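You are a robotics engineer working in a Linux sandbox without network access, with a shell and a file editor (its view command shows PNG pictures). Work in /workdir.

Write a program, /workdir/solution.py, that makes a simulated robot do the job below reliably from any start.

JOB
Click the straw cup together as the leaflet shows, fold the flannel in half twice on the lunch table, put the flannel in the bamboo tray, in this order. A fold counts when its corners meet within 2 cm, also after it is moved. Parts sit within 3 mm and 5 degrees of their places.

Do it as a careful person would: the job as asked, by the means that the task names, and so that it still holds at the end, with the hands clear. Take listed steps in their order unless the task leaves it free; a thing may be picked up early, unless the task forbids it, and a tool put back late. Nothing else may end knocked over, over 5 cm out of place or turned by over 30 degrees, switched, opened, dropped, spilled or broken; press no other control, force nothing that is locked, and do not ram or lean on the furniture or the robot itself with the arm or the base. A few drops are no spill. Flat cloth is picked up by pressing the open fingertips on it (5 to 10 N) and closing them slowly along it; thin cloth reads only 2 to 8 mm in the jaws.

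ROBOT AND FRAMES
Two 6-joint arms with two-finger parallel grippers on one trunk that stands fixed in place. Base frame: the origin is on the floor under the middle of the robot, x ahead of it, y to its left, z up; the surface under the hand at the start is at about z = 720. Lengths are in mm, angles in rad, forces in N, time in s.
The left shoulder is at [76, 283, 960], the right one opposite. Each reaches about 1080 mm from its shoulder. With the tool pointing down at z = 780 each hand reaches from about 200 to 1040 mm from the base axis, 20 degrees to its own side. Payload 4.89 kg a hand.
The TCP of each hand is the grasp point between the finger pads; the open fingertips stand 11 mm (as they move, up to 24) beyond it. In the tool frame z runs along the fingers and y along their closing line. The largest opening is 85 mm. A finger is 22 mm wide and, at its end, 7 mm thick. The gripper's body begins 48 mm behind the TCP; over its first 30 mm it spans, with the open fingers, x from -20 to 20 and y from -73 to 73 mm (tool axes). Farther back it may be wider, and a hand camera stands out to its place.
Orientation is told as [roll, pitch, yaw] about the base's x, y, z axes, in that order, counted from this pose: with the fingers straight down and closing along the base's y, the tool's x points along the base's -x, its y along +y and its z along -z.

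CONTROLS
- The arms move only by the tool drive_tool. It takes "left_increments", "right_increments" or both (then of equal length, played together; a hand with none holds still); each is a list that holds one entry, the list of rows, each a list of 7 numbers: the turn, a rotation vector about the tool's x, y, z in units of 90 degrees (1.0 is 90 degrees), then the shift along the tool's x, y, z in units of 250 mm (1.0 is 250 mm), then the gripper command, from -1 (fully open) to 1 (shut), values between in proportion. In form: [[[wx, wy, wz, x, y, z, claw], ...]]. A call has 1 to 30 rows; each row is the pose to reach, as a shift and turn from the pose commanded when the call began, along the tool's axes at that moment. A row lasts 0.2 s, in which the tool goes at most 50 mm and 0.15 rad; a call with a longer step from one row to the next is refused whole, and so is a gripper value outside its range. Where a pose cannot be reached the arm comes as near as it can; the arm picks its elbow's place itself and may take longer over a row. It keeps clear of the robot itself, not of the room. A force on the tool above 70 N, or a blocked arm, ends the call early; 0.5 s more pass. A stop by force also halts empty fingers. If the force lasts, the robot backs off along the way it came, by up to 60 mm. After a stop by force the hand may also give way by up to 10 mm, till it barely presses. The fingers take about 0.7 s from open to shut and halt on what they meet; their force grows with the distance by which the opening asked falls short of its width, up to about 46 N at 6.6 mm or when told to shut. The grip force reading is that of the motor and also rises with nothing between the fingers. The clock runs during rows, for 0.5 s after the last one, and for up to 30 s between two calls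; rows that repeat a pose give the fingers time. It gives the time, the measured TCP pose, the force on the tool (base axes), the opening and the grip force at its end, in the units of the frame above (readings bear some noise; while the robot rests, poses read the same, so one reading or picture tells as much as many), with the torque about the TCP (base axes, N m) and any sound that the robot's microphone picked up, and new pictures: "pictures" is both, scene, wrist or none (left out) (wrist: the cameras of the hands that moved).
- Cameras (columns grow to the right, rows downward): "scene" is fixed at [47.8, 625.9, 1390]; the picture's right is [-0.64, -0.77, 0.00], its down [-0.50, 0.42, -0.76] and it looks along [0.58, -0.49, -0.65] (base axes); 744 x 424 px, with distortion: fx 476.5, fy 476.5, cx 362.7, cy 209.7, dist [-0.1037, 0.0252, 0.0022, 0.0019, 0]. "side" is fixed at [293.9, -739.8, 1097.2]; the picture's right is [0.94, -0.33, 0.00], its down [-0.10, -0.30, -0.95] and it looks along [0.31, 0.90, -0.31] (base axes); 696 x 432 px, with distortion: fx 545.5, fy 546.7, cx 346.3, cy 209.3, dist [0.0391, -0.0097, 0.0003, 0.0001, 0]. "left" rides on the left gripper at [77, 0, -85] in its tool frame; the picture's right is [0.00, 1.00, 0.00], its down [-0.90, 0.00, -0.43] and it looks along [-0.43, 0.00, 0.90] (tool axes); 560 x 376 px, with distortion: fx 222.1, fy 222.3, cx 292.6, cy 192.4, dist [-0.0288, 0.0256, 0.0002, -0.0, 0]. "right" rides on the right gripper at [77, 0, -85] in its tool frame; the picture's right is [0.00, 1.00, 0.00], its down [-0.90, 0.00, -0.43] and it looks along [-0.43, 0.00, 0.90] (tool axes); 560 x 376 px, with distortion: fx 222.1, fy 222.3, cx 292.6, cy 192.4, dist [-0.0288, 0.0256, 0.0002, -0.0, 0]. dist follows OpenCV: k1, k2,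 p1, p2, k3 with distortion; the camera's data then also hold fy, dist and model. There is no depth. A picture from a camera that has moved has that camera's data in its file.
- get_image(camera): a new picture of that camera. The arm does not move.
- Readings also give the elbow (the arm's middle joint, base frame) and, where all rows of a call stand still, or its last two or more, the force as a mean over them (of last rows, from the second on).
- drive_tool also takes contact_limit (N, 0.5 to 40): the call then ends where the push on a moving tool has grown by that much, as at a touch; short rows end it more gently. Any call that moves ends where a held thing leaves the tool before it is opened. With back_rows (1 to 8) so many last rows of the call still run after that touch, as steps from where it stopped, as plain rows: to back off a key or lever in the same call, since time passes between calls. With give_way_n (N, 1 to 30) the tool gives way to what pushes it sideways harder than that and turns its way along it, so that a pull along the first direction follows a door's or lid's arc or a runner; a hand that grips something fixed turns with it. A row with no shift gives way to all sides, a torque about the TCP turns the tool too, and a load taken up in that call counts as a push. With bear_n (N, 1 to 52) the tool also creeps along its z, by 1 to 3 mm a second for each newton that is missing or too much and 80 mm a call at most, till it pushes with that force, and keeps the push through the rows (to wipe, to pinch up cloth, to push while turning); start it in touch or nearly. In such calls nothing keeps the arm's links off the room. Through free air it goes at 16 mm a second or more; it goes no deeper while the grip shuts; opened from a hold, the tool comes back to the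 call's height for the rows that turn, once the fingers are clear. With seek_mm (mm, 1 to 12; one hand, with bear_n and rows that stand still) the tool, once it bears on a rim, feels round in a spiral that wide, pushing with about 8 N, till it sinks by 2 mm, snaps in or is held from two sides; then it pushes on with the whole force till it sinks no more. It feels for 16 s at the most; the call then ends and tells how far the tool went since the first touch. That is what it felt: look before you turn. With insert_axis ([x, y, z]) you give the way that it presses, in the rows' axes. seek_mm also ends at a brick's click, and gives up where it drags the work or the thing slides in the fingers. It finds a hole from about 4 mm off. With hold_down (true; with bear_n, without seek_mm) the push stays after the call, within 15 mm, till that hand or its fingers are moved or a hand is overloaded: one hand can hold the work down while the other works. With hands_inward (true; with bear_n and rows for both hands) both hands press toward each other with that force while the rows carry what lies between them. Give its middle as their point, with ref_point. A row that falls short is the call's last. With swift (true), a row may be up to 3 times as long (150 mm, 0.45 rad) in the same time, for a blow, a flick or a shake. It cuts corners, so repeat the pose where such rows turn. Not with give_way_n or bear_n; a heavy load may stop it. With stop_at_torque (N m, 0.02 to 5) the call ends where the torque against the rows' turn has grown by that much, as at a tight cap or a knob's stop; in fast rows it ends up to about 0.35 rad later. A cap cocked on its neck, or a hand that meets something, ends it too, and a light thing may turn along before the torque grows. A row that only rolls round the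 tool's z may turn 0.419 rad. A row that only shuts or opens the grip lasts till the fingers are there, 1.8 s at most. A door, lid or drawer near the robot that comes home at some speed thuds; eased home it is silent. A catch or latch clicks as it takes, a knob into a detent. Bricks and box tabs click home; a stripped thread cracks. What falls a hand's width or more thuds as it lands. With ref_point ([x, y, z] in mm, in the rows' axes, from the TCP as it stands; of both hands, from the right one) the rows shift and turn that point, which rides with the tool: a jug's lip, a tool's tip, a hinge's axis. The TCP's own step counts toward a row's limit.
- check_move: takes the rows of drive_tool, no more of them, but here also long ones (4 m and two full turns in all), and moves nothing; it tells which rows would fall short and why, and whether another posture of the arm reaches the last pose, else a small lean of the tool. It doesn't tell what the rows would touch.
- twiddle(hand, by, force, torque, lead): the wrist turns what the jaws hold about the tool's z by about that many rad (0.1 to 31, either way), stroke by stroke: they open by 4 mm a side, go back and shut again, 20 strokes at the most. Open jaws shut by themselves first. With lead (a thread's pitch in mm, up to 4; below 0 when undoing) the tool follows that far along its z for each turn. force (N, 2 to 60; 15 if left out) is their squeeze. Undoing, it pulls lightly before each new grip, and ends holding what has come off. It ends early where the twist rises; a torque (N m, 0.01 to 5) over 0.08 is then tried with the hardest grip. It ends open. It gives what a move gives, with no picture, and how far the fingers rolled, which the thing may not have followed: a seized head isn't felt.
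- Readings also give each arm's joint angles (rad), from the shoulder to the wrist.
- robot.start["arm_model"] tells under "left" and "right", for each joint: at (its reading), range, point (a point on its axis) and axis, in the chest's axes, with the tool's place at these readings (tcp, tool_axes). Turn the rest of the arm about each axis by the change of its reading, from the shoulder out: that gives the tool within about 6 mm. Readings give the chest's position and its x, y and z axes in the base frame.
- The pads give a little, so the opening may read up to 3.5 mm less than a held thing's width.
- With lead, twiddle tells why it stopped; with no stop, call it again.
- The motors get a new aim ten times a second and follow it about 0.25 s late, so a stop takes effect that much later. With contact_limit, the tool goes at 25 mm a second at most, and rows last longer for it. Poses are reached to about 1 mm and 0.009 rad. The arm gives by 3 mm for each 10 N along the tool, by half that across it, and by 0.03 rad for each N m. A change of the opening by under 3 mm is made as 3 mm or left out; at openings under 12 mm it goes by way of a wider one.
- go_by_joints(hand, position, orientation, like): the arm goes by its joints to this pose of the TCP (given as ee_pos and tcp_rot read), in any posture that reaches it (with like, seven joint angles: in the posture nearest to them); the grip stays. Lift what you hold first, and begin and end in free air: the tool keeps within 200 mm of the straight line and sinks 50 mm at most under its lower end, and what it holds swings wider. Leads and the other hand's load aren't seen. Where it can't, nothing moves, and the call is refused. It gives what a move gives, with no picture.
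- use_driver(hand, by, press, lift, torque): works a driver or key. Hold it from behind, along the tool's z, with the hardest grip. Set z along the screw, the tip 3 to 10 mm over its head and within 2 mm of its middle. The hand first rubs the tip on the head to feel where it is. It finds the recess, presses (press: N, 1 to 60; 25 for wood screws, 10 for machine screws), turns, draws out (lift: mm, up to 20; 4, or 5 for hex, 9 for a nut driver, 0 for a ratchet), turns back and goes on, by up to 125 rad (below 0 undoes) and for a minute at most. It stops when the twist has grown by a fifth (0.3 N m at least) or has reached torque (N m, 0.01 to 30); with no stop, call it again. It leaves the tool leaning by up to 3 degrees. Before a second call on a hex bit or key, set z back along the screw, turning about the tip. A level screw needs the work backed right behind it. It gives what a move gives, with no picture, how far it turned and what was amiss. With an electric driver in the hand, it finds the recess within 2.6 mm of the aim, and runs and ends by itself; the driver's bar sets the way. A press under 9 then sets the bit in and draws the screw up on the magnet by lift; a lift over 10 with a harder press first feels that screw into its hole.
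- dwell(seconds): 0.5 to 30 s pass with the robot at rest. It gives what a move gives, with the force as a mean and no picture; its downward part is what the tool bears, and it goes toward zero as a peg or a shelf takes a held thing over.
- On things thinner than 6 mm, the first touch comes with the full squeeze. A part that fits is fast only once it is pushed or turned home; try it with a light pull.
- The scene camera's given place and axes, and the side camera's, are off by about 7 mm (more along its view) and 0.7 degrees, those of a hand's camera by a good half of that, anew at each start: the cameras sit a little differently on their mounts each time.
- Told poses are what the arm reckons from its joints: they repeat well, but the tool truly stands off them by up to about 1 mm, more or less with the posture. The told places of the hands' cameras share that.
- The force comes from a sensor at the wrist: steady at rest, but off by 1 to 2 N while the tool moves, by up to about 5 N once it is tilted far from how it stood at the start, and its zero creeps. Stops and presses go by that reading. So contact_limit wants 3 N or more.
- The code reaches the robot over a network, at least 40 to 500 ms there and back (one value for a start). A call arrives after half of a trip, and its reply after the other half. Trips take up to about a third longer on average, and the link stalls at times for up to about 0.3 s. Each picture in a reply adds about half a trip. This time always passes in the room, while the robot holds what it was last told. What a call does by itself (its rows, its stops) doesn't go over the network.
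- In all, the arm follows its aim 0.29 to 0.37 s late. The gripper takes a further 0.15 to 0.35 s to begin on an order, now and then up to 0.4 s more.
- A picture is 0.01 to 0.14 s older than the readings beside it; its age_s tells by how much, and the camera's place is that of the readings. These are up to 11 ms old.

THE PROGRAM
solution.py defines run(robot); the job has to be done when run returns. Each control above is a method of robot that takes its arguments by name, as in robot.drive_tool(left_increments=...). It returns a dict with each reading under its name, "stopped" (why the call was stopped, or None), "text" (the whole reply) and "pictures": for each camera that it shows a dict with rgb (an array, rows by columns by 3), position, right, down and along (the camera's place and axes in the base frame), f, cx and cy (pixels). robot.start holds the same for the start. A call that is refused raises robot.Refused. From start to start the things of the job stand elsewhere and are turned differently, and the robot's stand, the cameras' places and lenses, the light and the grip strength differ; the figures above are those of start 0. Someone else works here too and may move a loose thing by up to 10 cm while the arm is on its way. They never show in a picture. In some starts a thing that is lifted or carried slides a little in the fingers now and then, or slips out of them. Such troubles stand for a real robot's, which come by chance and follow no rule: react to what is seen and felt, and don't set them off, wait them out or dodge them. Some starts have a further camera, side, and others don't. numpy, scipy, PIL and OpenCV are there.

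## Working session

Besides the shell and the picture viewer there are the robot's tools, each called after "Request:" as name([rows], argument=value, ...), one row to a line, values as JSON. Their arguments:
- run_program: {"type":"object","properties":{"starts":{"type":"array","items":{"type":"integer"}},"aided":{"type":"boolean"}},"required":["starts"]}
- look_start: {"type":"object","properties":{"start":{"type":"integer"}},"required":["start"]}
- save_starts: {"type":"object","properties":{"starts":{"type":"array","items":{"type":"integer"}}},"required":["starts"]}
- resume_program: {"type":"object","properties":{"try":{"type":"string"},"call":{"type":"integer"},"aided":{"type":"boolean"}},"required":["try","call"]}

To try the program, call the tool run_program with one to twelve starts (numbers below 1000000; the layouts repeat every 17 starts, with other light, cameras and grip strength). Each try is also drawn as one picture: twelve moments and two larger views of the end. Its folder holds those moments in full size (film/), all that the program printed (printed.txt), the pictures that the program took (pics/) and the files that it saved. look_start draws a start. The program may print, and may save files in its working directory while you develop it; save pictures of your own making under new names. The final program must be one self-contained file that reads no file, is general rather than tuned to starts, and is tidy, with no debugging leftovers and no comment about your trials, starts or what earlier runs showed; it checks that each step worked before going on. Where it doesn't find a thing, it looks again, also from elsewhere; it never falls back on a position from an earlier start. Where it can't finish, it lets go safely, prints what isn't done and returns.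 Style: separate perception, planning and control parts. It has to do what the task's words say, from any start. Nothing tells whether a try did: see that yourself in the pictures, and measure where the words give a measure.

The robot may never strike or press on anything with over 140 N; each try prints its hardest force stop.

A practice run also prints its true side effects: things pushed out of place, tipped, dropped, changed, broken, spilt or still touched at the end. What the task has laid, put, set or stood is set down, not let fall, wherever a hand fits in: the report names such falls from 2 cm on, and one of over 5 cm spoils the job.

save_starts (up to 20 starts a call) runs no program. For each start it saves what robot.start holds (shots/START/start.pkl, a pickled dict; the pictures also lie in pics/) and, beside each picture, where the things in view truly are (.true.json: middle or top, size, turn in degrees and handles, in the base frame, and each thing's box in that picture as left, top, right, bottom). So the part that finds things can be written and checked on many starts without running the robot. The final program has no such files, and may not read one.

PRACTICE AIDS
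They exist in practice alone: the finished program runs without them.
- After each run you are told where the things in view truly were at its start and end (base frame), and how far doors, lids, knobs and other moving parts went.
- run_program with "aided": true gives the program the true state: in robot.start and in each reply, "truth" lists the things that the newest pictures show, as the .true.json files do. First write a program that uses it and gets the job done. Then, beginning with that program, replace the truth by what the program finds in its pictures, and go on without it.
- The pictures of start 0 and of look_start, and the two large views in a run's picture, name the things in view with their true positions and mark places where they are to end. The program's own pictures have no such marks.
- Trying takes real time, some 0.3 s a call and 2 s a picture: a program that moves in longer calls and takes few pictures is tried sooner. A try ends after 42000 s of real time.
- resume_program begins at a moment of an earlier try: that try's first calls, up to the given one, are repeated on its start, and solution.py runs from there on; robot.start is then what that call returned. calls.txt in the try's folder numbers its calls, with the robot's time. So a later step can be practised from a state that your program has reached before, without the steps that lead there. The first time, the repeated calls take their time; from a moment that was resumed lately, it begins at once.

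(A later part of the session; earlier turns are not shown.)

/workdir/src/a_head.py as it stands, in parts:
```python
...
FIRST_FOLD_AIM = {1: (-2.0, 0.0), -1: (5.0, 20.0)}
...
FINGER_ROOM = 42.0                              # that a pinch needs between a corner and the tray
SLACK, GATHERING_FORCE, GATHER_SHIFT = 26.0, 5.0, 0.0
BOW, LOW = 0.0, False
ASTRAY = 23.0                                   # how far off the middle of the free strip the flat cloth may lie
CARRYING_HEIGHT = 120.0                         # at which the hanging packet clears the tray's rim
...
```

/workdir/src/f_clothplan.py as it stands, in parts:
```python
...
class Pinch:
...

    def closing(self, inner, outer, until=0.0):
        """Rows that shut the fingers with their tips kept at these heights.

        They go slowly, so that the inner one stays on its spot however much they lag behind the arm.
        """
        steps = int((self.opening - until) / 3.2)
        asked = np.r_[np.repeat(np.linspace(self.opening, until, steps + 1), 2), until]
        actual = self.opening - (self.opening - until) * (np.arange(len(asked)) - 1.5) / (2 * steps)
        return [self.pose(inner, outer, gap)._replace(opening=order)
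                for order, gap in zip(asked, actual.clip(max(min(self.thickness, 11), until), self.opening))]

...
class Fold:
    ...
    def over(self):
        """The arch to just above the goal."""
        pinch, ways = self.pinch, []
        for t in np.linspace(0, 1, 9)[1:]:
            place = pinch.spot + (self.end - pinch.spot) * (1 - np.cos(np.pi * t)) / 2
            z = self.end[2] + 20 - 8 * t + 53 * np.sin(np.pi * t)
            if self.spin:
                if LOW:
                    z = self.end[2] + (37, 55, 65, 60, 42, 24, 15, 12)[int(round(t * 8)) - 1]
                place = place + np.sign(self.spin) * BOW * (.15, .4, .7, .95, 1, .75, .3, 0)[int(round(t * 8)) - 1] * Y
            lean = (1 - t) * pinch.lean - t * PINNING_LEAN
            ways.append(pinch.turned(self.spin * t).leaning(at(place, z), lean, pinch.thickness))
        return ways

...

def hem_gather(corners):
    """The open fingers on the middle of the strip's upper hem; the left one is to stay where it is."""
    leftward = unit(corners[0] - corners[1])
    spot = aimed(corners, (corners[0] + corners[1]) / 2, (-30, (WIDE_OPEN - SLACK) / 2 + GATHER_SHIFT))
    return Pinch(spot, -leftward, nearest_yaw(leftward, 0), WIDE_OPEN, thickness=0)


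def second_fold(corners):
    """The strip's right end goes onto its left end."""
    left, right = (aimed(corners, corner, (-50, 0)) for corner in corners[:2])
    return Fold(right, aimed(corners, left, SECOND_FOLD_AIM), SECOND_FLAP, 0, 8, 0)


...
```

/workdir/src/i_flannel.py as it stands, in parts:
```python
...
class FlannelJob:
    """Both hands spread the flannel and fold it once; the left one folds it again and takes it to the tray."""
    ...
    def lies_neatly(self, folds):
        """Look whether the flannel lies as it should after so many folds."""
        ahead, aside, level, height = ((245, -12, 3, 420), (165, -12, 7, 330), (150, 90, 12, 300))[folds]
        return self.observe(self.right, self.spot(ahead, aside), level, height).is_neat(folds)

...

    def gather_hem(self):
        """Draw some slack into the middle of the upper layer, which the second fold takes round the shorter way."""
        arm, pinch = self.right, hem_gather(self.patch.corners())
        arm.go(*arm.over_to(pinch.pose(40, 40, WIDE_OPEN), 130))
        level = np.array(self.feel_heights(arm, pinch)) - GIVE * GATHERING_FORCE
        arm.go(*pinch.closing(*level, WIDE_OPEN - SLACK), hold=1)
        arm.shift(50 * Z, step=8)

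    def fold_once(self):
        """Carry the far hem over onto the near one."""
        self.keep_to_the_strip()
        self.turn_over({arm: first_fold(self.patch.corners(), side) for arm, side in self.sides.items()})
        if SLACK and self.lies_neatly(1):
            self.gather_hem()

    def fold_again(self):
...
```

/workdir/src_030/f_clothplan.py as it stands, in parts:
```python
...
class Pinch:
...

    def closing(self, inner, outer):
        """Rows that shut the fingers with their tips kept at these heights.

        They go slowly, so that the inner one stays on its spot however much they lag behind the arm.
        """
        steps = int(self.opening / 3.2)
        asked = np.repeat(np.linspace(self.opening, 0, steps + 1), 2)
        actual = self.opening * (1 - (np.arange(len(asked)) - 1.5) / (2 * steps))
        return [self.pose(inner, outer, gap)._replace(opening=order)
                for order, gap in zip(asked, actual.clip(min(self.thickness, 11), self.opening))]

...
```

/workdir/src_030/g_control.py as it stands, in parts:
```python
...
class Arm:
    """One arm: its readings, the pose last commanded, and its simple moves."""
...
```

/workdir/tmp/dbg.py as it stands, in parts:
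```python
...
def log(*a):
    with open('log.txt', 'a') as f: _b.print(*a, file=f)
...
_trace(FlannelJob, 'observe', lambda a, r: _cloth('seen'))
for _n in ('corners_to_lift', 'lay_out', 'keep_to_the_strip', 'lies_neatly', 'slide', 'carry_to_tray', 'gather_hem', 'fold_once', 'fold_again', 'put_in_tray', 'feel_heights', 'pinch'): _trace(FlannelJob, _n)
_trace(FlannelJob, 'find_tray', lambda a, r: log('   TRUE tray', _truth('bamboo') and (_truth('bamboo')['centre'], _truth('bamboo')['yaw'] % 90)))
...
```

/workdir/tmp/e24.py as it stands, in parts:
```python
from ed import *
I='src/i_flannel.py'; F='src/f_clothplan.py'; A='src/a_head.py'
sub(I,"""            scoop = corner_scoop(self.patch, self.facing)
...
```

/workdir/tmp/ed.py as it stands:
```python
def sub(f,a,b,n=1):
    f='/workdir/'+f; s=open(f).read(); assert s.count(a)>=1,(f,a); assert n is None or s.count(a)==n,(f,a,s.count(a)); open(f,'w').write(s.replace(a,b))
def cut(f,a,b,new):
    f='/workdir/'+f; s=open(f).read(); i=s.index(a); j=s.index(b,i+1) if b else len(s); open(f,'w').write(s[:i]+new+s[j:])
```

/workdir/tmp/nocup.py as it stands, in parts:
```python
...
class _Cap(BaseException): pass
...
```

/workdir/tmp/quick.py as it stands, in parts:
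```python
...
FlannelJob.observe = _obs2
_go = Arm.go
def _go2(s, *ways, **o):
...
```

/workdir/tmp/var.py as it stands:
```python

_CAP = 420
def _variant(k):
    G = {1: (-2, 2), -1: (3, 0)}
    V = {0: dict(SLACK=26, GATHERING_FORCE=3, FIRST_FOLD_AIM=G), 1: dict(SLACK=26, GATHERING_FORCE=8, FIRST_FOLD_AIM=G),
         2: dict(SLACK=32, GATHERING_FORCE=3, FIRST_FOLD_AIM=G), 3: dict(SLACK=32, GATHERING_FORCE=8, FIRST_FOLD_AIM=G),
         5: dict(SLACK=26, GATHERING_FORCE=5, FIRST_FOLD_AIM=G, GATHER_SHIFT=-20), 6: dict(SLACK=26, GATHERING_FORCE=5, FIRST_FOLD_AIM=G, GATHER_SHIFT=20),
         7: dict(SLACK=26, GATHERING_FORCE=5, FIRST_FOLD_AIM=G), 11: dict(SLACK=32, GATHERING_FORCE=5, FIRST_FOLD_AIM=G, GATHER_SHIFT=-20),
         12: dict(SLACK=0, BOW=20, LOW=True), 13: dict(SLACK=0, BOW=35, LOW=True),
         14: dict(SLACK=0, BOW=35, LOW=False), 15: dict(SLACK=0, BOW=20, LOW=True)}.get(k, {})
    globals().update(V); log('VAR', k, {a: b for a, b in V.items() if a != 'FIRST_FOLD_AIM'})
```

View /workdir/tmp/m.png

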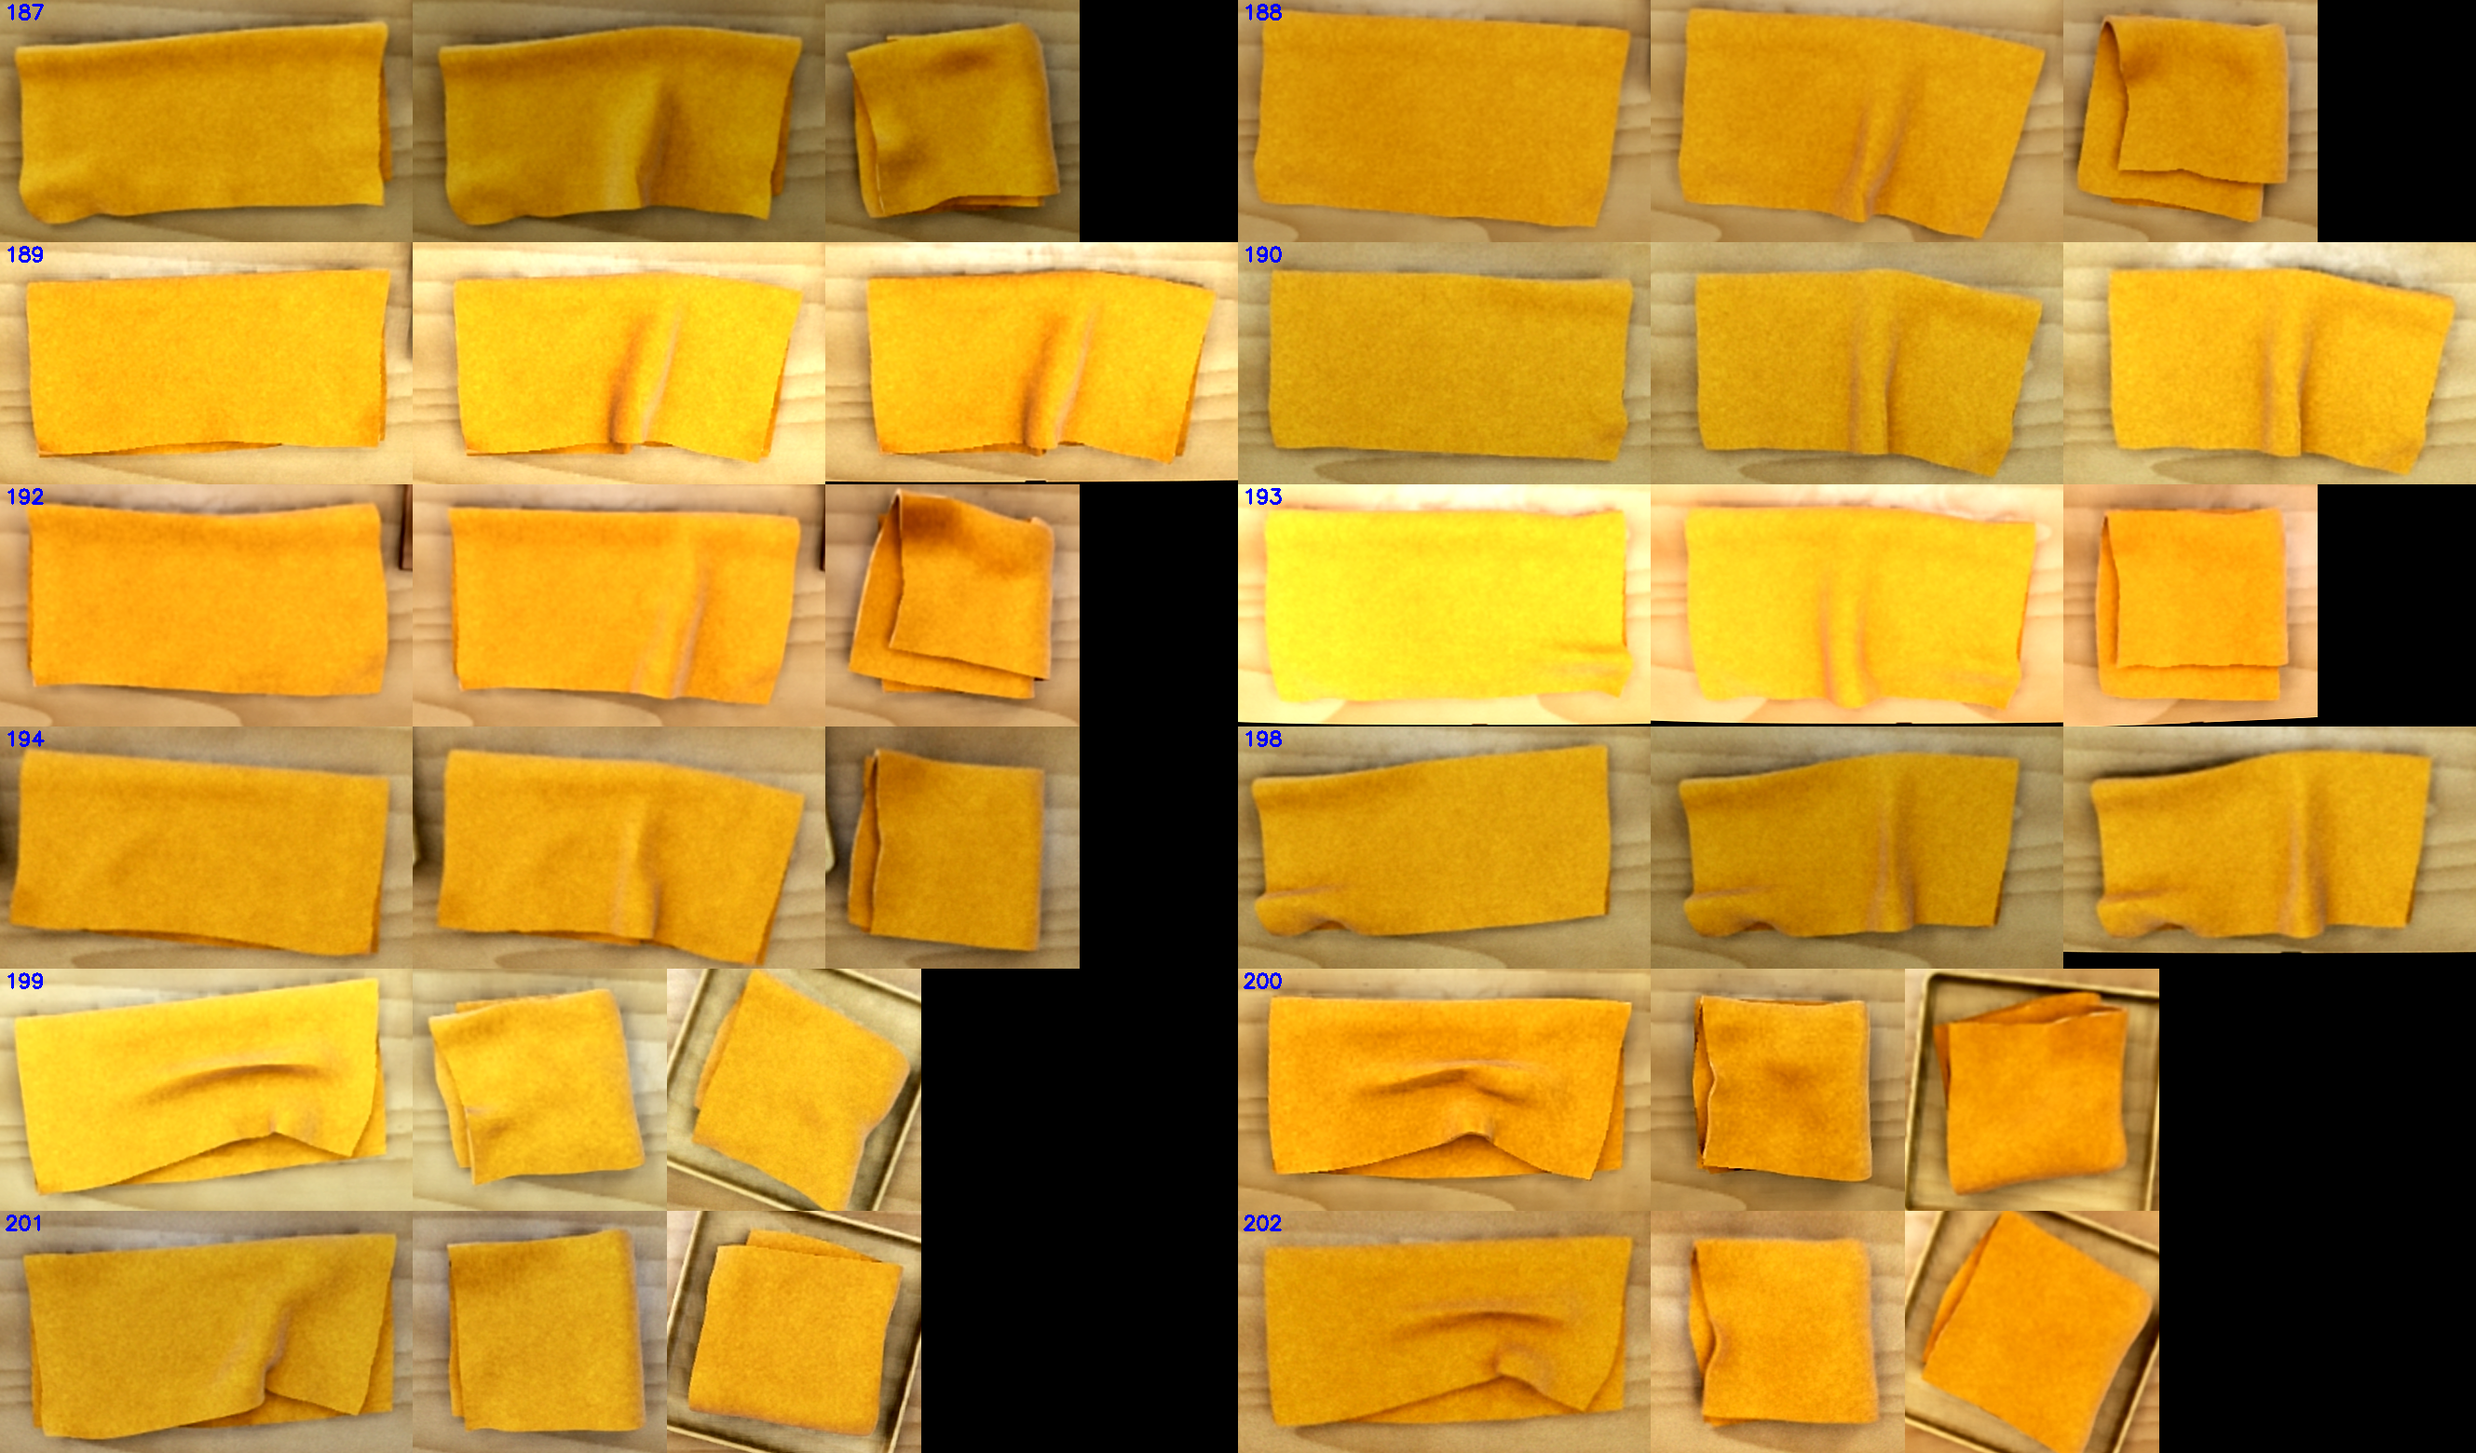

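```bash
cd /workdir; for s in 188 193 187; do echo == $s; grep -B3 -A42 ">> fold_once" runs/031_start$s/log.txt | grep -v -E "feel_h|n2 |n12 .* 3.5 |n13 .* 3.5 " | cut -c1-210; done
```

```text
== 188
<< observe  Patch(whole True area 1.008 c [643.0, 48.0] hd -2.7 sides [293.0, 293.0, 294.0, 296.0] rag 6 corners [[498.0, 202.0], [493.0, -91.0], [785.0, -107.0], [793.0, 186.0]])
   CLOTH seen [[500.0, 202.0, 3.0], [499.0, -92.0, 4.0], [785.0, -106.0, 3.0], [791.0, 184.0, 8.0]] open 1.0 top 11.0 c [643.0, 48.0] max 420
<< lies_neatly  True
>> fold_once
>> keep_to_the_strip
>> pinch . 11
   130.0 l n10 [781.6, 176.0, 56.1] > [782.0, 176.9, 56.7] y-48 l4 F[0.1, 0.1, 0.4] g52.0/0.1  
   130.0 r n10 [774.9, -95.9, 56.1] > [774.2, -97.5, 55.6] y42 l4 F[-0.2, -0.4, 0.1] g52.0/0.1  
   134.6 l n3 [785.4, 179.3, 32.2] > [785.4, 179.5, 32.3] y-48 l12 F[-0.3, 0.3, 0.2] g52.0/0.0  
   140.5 r n3 [778.3, -99.7, 32.9] > [777.9, -99.0, 33.1] y42 l12 F[0.1, 0.5, -0.8] g52.0/0.1  
   159.9 l n30 [768.8, 164.6, 22.8] > [769.5, 164.8, 25.8] y-48 l7 F[-0.2, 0.7, 7.4] g5.9/2.6  
   159.9 r n30 [763.4, -83.1, 23.5] > [764.3, -83.0, 26.7] y42 l7 F[0.1, 1.0, 5.8] g6.8/4.4  
   162.4 l n7 [766.9, 163.0, 23.0] > [767.8, 163.3, 26.0] y-48 l7 F[1.1, 0.2, 7.1] g4.0/24.8  
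   162.4 r n7 [761.8, -81.3, 23.7] > [762.5, -81.5, 26.9] y42 l7 F[0.0, 1.3, 5.6] g4.0/31.6  
<< pinch  4.24
   168.1 l n19 [530.8, 169.0, 43.9] > [530.6, 168.3, 43.8] y-138 l12 F[0.0, -1.8, 1.1] g3.6/23.5  
   168.1 r n19 [524.9, -59.6, 43.9] > [524.8, -60.1, 45.0] y132 l12 F[1.1, 0.8, 3.1] g2.9/31.9  
   178.7 l n25 [491.0, 214.0, 124.3] > [490.5, 214.2, 123.6] y-138 l12 F[0.2, -0.3, -0.1] g53.3/0.0  
   178.7 r n25 [480.1, -99.7, 124.3] > [480.4, -100.2, 124.8] y132 l12 F[-0.1, 0.1, -0.6] g53.3/0.1  
>> lies_neatly 1
>> observe right [562.0, 55.0, 0.0] 7 330
   183.8 l n22 [597.0, 375.0, 250.0] > [597.2, 375.3, 249.6] y-0 l0 F[-0.3, -0.5, -0.2] g85.1/0.1  
   188.7 r n21 [626.4, 55.0, 235.1] > [626.7, 54.9, 235.0] y0 l8 F[-0.1, -0.1, 0.0] g85.1/0.1 wrist  
<< find_flannel . Patch(whole True area 0.551 c [541.0, 52.0] hd -3.9 sides [287.0, 166.0, 300.0, 155.0] rag 6 corners [[472.0, 205.0], [449.0, -81.0], [614.0, -105.0], [627.0, 194.0]])
<< observe  Patch(whole True area 0.551 c [541.0, 52.0] hd -3.9 sides [287.0, 166.0, 300.0, 155.0] rag 6 corners [[472.0, 205.0], [449.0, -81.0], [614.0, -105.0], [627.0, 194.0]])
   CLOTH seen [[501.0, 199.0, 3.0], [490.0, -83.0, 3.0], [449.0, -78.0, 3.0], [471.0, 204.0, 3.0]] open 0.57 top 15.0 c [545.0, 54.0] max 288
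<< lies_neatly  True
>> gather_hem
   191.1 r n7 [489.6, 46.2, 50.7] > [489.3, 45.8, 50.9] y-5 l0 F[0.1, 0.1, 0.4] g85.1/0.0  
   192.4 r n3 [489.7, 47.3, 28.4] > [489.7, 46.5, 29.1] y-5 l5 F[0.1, -0.5, 0.1] g85.1/0.0  
== 193
<< observe  Patch(whole True area 1.016 c [667.0, 84.0] hd -0.9 sides [291.0, 295.0, 295.0, 299.0] rag 6 corners [[519.0, 229.0], [517.0, -61.0], [812.0, -65.0], [818.0, 230.0]])
   CLOTH seen [[523.0, 232.0, 3.0], [521.0, -61.0, 4.0], [813.0, -65.0, 3.0], [815.0, 225.0, 11.0]] open 1.0 top 11.0 c [667.0, 83.0] max 415
<< lies_neatly  True
>> fold_once
>> keep_to_the_strip
>> pinch . 11
   141.9 l n10 [807.2, 218.7, 56.1] > [805.8, 217.9, 55.2] y-45 l4 F[0.2, 0.2, 0.4] g52.4/0.0  
   141.9 r n10 [800.9, -53.9, 56.1] > [800.4, -53.6, 55.6] y44 l4 F[-0.5, -0.7, 1.1] g52.4/0.0  
   172.1 l n30 [795.0, 206.6, 23.3] > [795.6, 206.3, 26.8] y-45 l7 F[-0.6, 0.1, 7.1] g5.6/5.3  
   172.1 r n30 [788.9, -41.6, 23.2] > [789.6, -40.7, 26.4] y44 l7 F[0.4, 1.1, 4.8] g6.7/2.0  
   175.1 l n7 [793.2, 204.9, 23.5] > [794.2, 205.0, 26.9] y-45 l7 F[0.4, 0.5, 4.7] g3.6/36.0  
   175.1 r n7 [787.2, -39.9, 23.4] > [788.5, -39.3, 26.6] y44 l7 F[1.1, -0.2, 5.1] g3.9/24.4  
<< pinch  4.04
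   180.9 l n19 [554.4, 198.1, 43.9] > [554.4, 198.1, 45.4] y-135 l12 F[1.3, -1.7, 2.2] g3.6/35.5  
   180.9 r n19 [547.4, -28.2, 43.9] > [547.6, -28.0, 44.7] y134 l12 F[-0.3, 0.0, 4.5] g3.9/23.6  
   186.8 l n25 [512.1, 240.9, 124.3] > [511.8, 241.1, 124.1] y-135 l12 F[0.5, -0.4, 0.2] g52.9/0.0  
   186.8 r n25 [504.3, -70.2, 124.3] > [504.1, -71.2, 123.4] y134 l12 F[-0.5, -1.0, 1.6] g52.4/0.2  
>> lies_neatly 1
>> observe right [612.0, 58.0, 0.0] 7 330
   192.0 l n22 [647.0, 378.0, 250.0] > [647.3, 377.9, 249.6] y-0 l0 F[0.4, -0.3, -0.6] g84.8/0.0  
   197.2 r n22 [676.4, 58.0, 235.1] > [675.6, 57.8, 234.6] y-0 l8 F[0.2, -0.6, 0.8] g85.1/0.0 wrist  
<< find_flannel . Patch(whole True area 0.524 c [570.0, 90.0] hd 0.0 sides [296.0, 145.0, 297.0, 158.0] rag 10 corners [[489.0, 235.0], [499.0, -61.0], [644.0, -58.0], [647.0, 239.0]])
<< observe  Patch(whole True area 0.524 c [570.0, 90.0] hd 0.0 sides [296.0, 145.0, 297.0, 158.0] rag 10 corners [[489.0, 235.0], [499.0, -61.0], [644.0, -58.0], [647.0, 239.0]])
   CLOTH seen [[520.0, 230.0, 3.0], [520.0, -62.0, 4.0], [494.0, -53.0, 15.0], [490.0, 228.0, 3.0]] open 0.54 top 21.0 c [572.0, 85.0] max 292
<< lies_neatly  True
>> gather_hem
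   199.8 r n8 [523.9, 94.7, 50.7] > [524.1, 94.5, 49.9] y2 l0 F[-0.2, -0.7, 1.1] g85.1/0.0  
   201.2 r n3 [523.8, 95.8, 28.4] > [524.3, 95.6, 27.8] y2 l5 F[-0.4, -0.5, 1.7] g85.1/0.0  
== 187
<< observe  Patch(whole True area 1.017 c [594.0, 53.0] hd 0.0 sides [294.0, 298.0, 293.0, 296.0] rag 8 corners [[443.0, 201.0], [448.0, -93.0], [745.0, -93.0], [738.0, 199.0]])
   CLOTH seen [[447.0, 198.0, 3.0], [455.0, -92.0, 4.0], [742.0, -90.0, 3.0], [736.0, 196.0, 8.0]] open 1.0 top 11.0 c [594.0, 54.0] max 412
<< lies_neatly  True
>> fold_once
>> keep_to_the_strip
>> pinch . 11
   143.6 l n10 [727.3, 188.7, 56.1] > [727.4, 189.2, 56.6] y-46 l4 F[0.4, 0.3, 0.4] g52.4/0.1  
   143.6 r n10 [734.4, -82.4, 56.1] > [734.5, -83.2, 56.7] y45 l4 F[-0.1, -0.1, 0.5] g52.4/0.2  
   148.5 l n3 [730.9, 192.2, 32.7] > [730.3, 192.3, 32.7] y-46 l12 F[0.0, -0.5, -0.7] g52.4/0.0  
   154.8 r n3 [738.0, -86.0, 34.0] > [737.2, -85.9, 33.7] y45 l12 F[0.0, -0.6, -0.6] g52.4/0.0  
   164.3 l n30 [715.0, 176.7, 23.3] > [715.1, 176.4, 26.3] y-46 l7 F[-0.2, -0.8, 5.6] g5.2/13.0  
   164.3 r n30 [722.3, -70.2, 24.6] > [722.9, -70.2, 27.5] y45 l7 F[-0.3, 0.1, 6.0] g5.2/8.3  
   171.3 l n7 [713.2, 175.0, 23.5] > [713.5, 174.4, 26.4] y-46 l7 F[-0.2, -1.2, 5.4] g4.4/39.7  
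   171.3 r n7 [720.5, -68.5, 24.8] > [721.7, -69.4, 27.6] y45 l7 F[1.4, -1.3, 5.3] g5.2/6.8  
<< pinch  5.34
   177.4 l n20 [477.3, 169.5, 43.9] > [477.3, 169.6, 44.5] y-136 l12 F[0.9, -0.8, 0.9] g4.0/39.8  
   177.4 r n20 [477.8, -60.2, 43.9] > [477.9, -59.9, 44.9] y135 l12 F[0.6, 0.1, 1.7] g2.4/39.7  
   183.9 l n25 [435.3, 212.6, 124.3] > [434.7, 213.1, 124.6] y-136 l12 F[0.3, -0.7, 0.1] g53.2/0.1  
   183.9 r n25 [435.3, -102.7, 124.3] > [435.0, -103.0, 124.3] y135 l12 F[-0.4, 0.3, -0.3] g53.2/0.0  
>> lies_neatly 1
>> observe right [512.0, 59.2, 0.0] 7 330
   189.2 l n22 [547.0, 379.2, 250.0] > [547.5, 379.8, 250.2] y0 l0 F[0.0, -0.4, 0.1] g85.2/0.0  
   194.4 r n22 [576.4, 59.2, 235.1] > [576.3, 58.4, 235.1] y-0 l8 F[0.0, -0.9, -0.1] g85.2/0.0 wrist  
<< find_flannel . Patch(whole True area 0.506 c [505.0, 58.0] hd 3.3 sides [307.0, 148.0, 299.0, 136.0] rag 9 corners [[427.0, 209.0], [442.0, -97.0], [589.0, -86.0], [564.0, 211.0]])
<< observe  Patch(whole True area 0.506 c [505.0, 58.0] hd 3.3 sides [307.0, 148.0, 299.0, 136.0] rag 9 corners [[427.0, 209.0], [442.0, -97.0], [589.0, -86.0], [564.0, 211.0]])
   CLOTH seen [[437.0, 196.0, 3.0], [457.0, -97.0, 3.0], [440.0, -81.0, 26.0], [423.0, 198.0, 3.0]] open 0.51 top 26.0 c [506.0, 59.0] max 297
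<< lies_neatly  True
>> gather_hem
   196.9 r n7 [465.0, 44.5, 50.7] > [465.0, 44.7, 51.0] y3 l0 F[-0.3, 0.2, 1.0] g85.2/0.1  
   198.3 r n3 [465.0, 45.6, 28.4] > [464.5, 45.6, 28.6] y3 l5 F[-0.6, 0.1, 0.8] g85.2/0.1  
```

```bash
cd /workdir; cat > tmp/e25.py <<'E'
from ed import *
I='src/i_flannel.py'; F='src/f_clothplan.py'; A='src/a_head.py'
cut(I,"    def gather_hem(self):","    def fold_once(self):","")
sub(I,"""        if SLACK and self.lies_neatly(1):
            self.gather_hem()
""","")
cut(F,"def hem_gather(corners):","def second_fold(corners):","")
sub(F,"def closing(self, inner, outer, until=0.0):","def closing(self, inner, outer):")
sub(F,"""        steps = int((self.opening - until) / 3.2)
        asked = np.r_[np.repeat(np.linspace(self.opening, until, steps + 1), 2), until]
        actual = self.opening - (self.opening - until) * (np.arange(len(asked)) - 1.5) / (2 * steps)
""","""        steps = int(self.opening / 3.2)
        asked = np.repeat(np.linspace(self.opening, 0, steps + 1), 2)
        actual = self.opening * (1 - (np.arange(len(asked)) - 1.5) / (2 * steps))
""")
sub(F,"actual.clip(max(min(self.thickness, 11), until), self.opening))]","actual.clip(min(self.thickness, 11), self.opening))]")
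sub(A,"""SLACK, GATHERING_FORCE, GATHER_SHIFT = 26.0, 5.0, 0.0
BOW, LOW = 0.0, False
""","""BOW = {1: 0.0, -1: 40.0}
LOW_ARCH = (37, 55, 65, 60, 42, 24, 15, 12)
""")
sub(F,"""                if LOW:
                    z = self.end[2] + (37, 55, 65, 60, 42, 24, 15, 12)[int(round(t * 8)) - 1]
                place = place + np.sign(self.spin) * BOW * (""","""                z = self.end[2] + LOW_ARCH[int(round(t * 8)) - 1]
                place = place + np.sign(self.spin) * BOW[-int(np.sign(self.spin))] * (""")
E
cd tmp && python3 e25.py && cd ..
sed -i "s/'gather_hem', //" tmp/dbg.py
python3 - <<'E'
s=open('/workdir/tmp/quick.py').read()
s=s[:s.index('_go = Arm.go')]+'''_neat = FlannelJob.lies_neatly
def _neat2(s, folds):
    r = _neat(s, folds)
    if folds and not r: log('!! STOP'); raise _Cap()
    return r
FlannelJob.lies_neatly = _neat2
'''
open('/workdir/tmp/quick.py','w').write(s)
open('/workdir/tmp/var.py','w').write('''
_CAP = 345
_ORDER = [0, 1, 2, 3, 5, 6, 11, 12, 13, 14, 15, 16]
def _variant(k):
    i = _ORDER.index(k) if k in _ORDER else 0
    b = ((0, 40), (15, 55), (-10, 30), (35, 55))[i % 4]
    V = dict(BOW={1: b[0], -1: b[1]}, FIRST_FOLD_AIM={1: (0, 5), -1: (6, 16)})
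    globals().update(V); log('VAR', k, b)
''')
E
python3 tmp/build.py dbg && python3 tmp/mock.py 3 2>&1 | tail -2; python3 tmp/build.py dbg nocup var quick
```

```text
2092 lines
3 time 568 calls 212 pics 54 {'holder': [545.0, -478.0, 7.0], 'mouthpiece': [545.0, -478.0, 120.0], 'cover': [545.0, -478.0, 90.0]}
2144 lines
```

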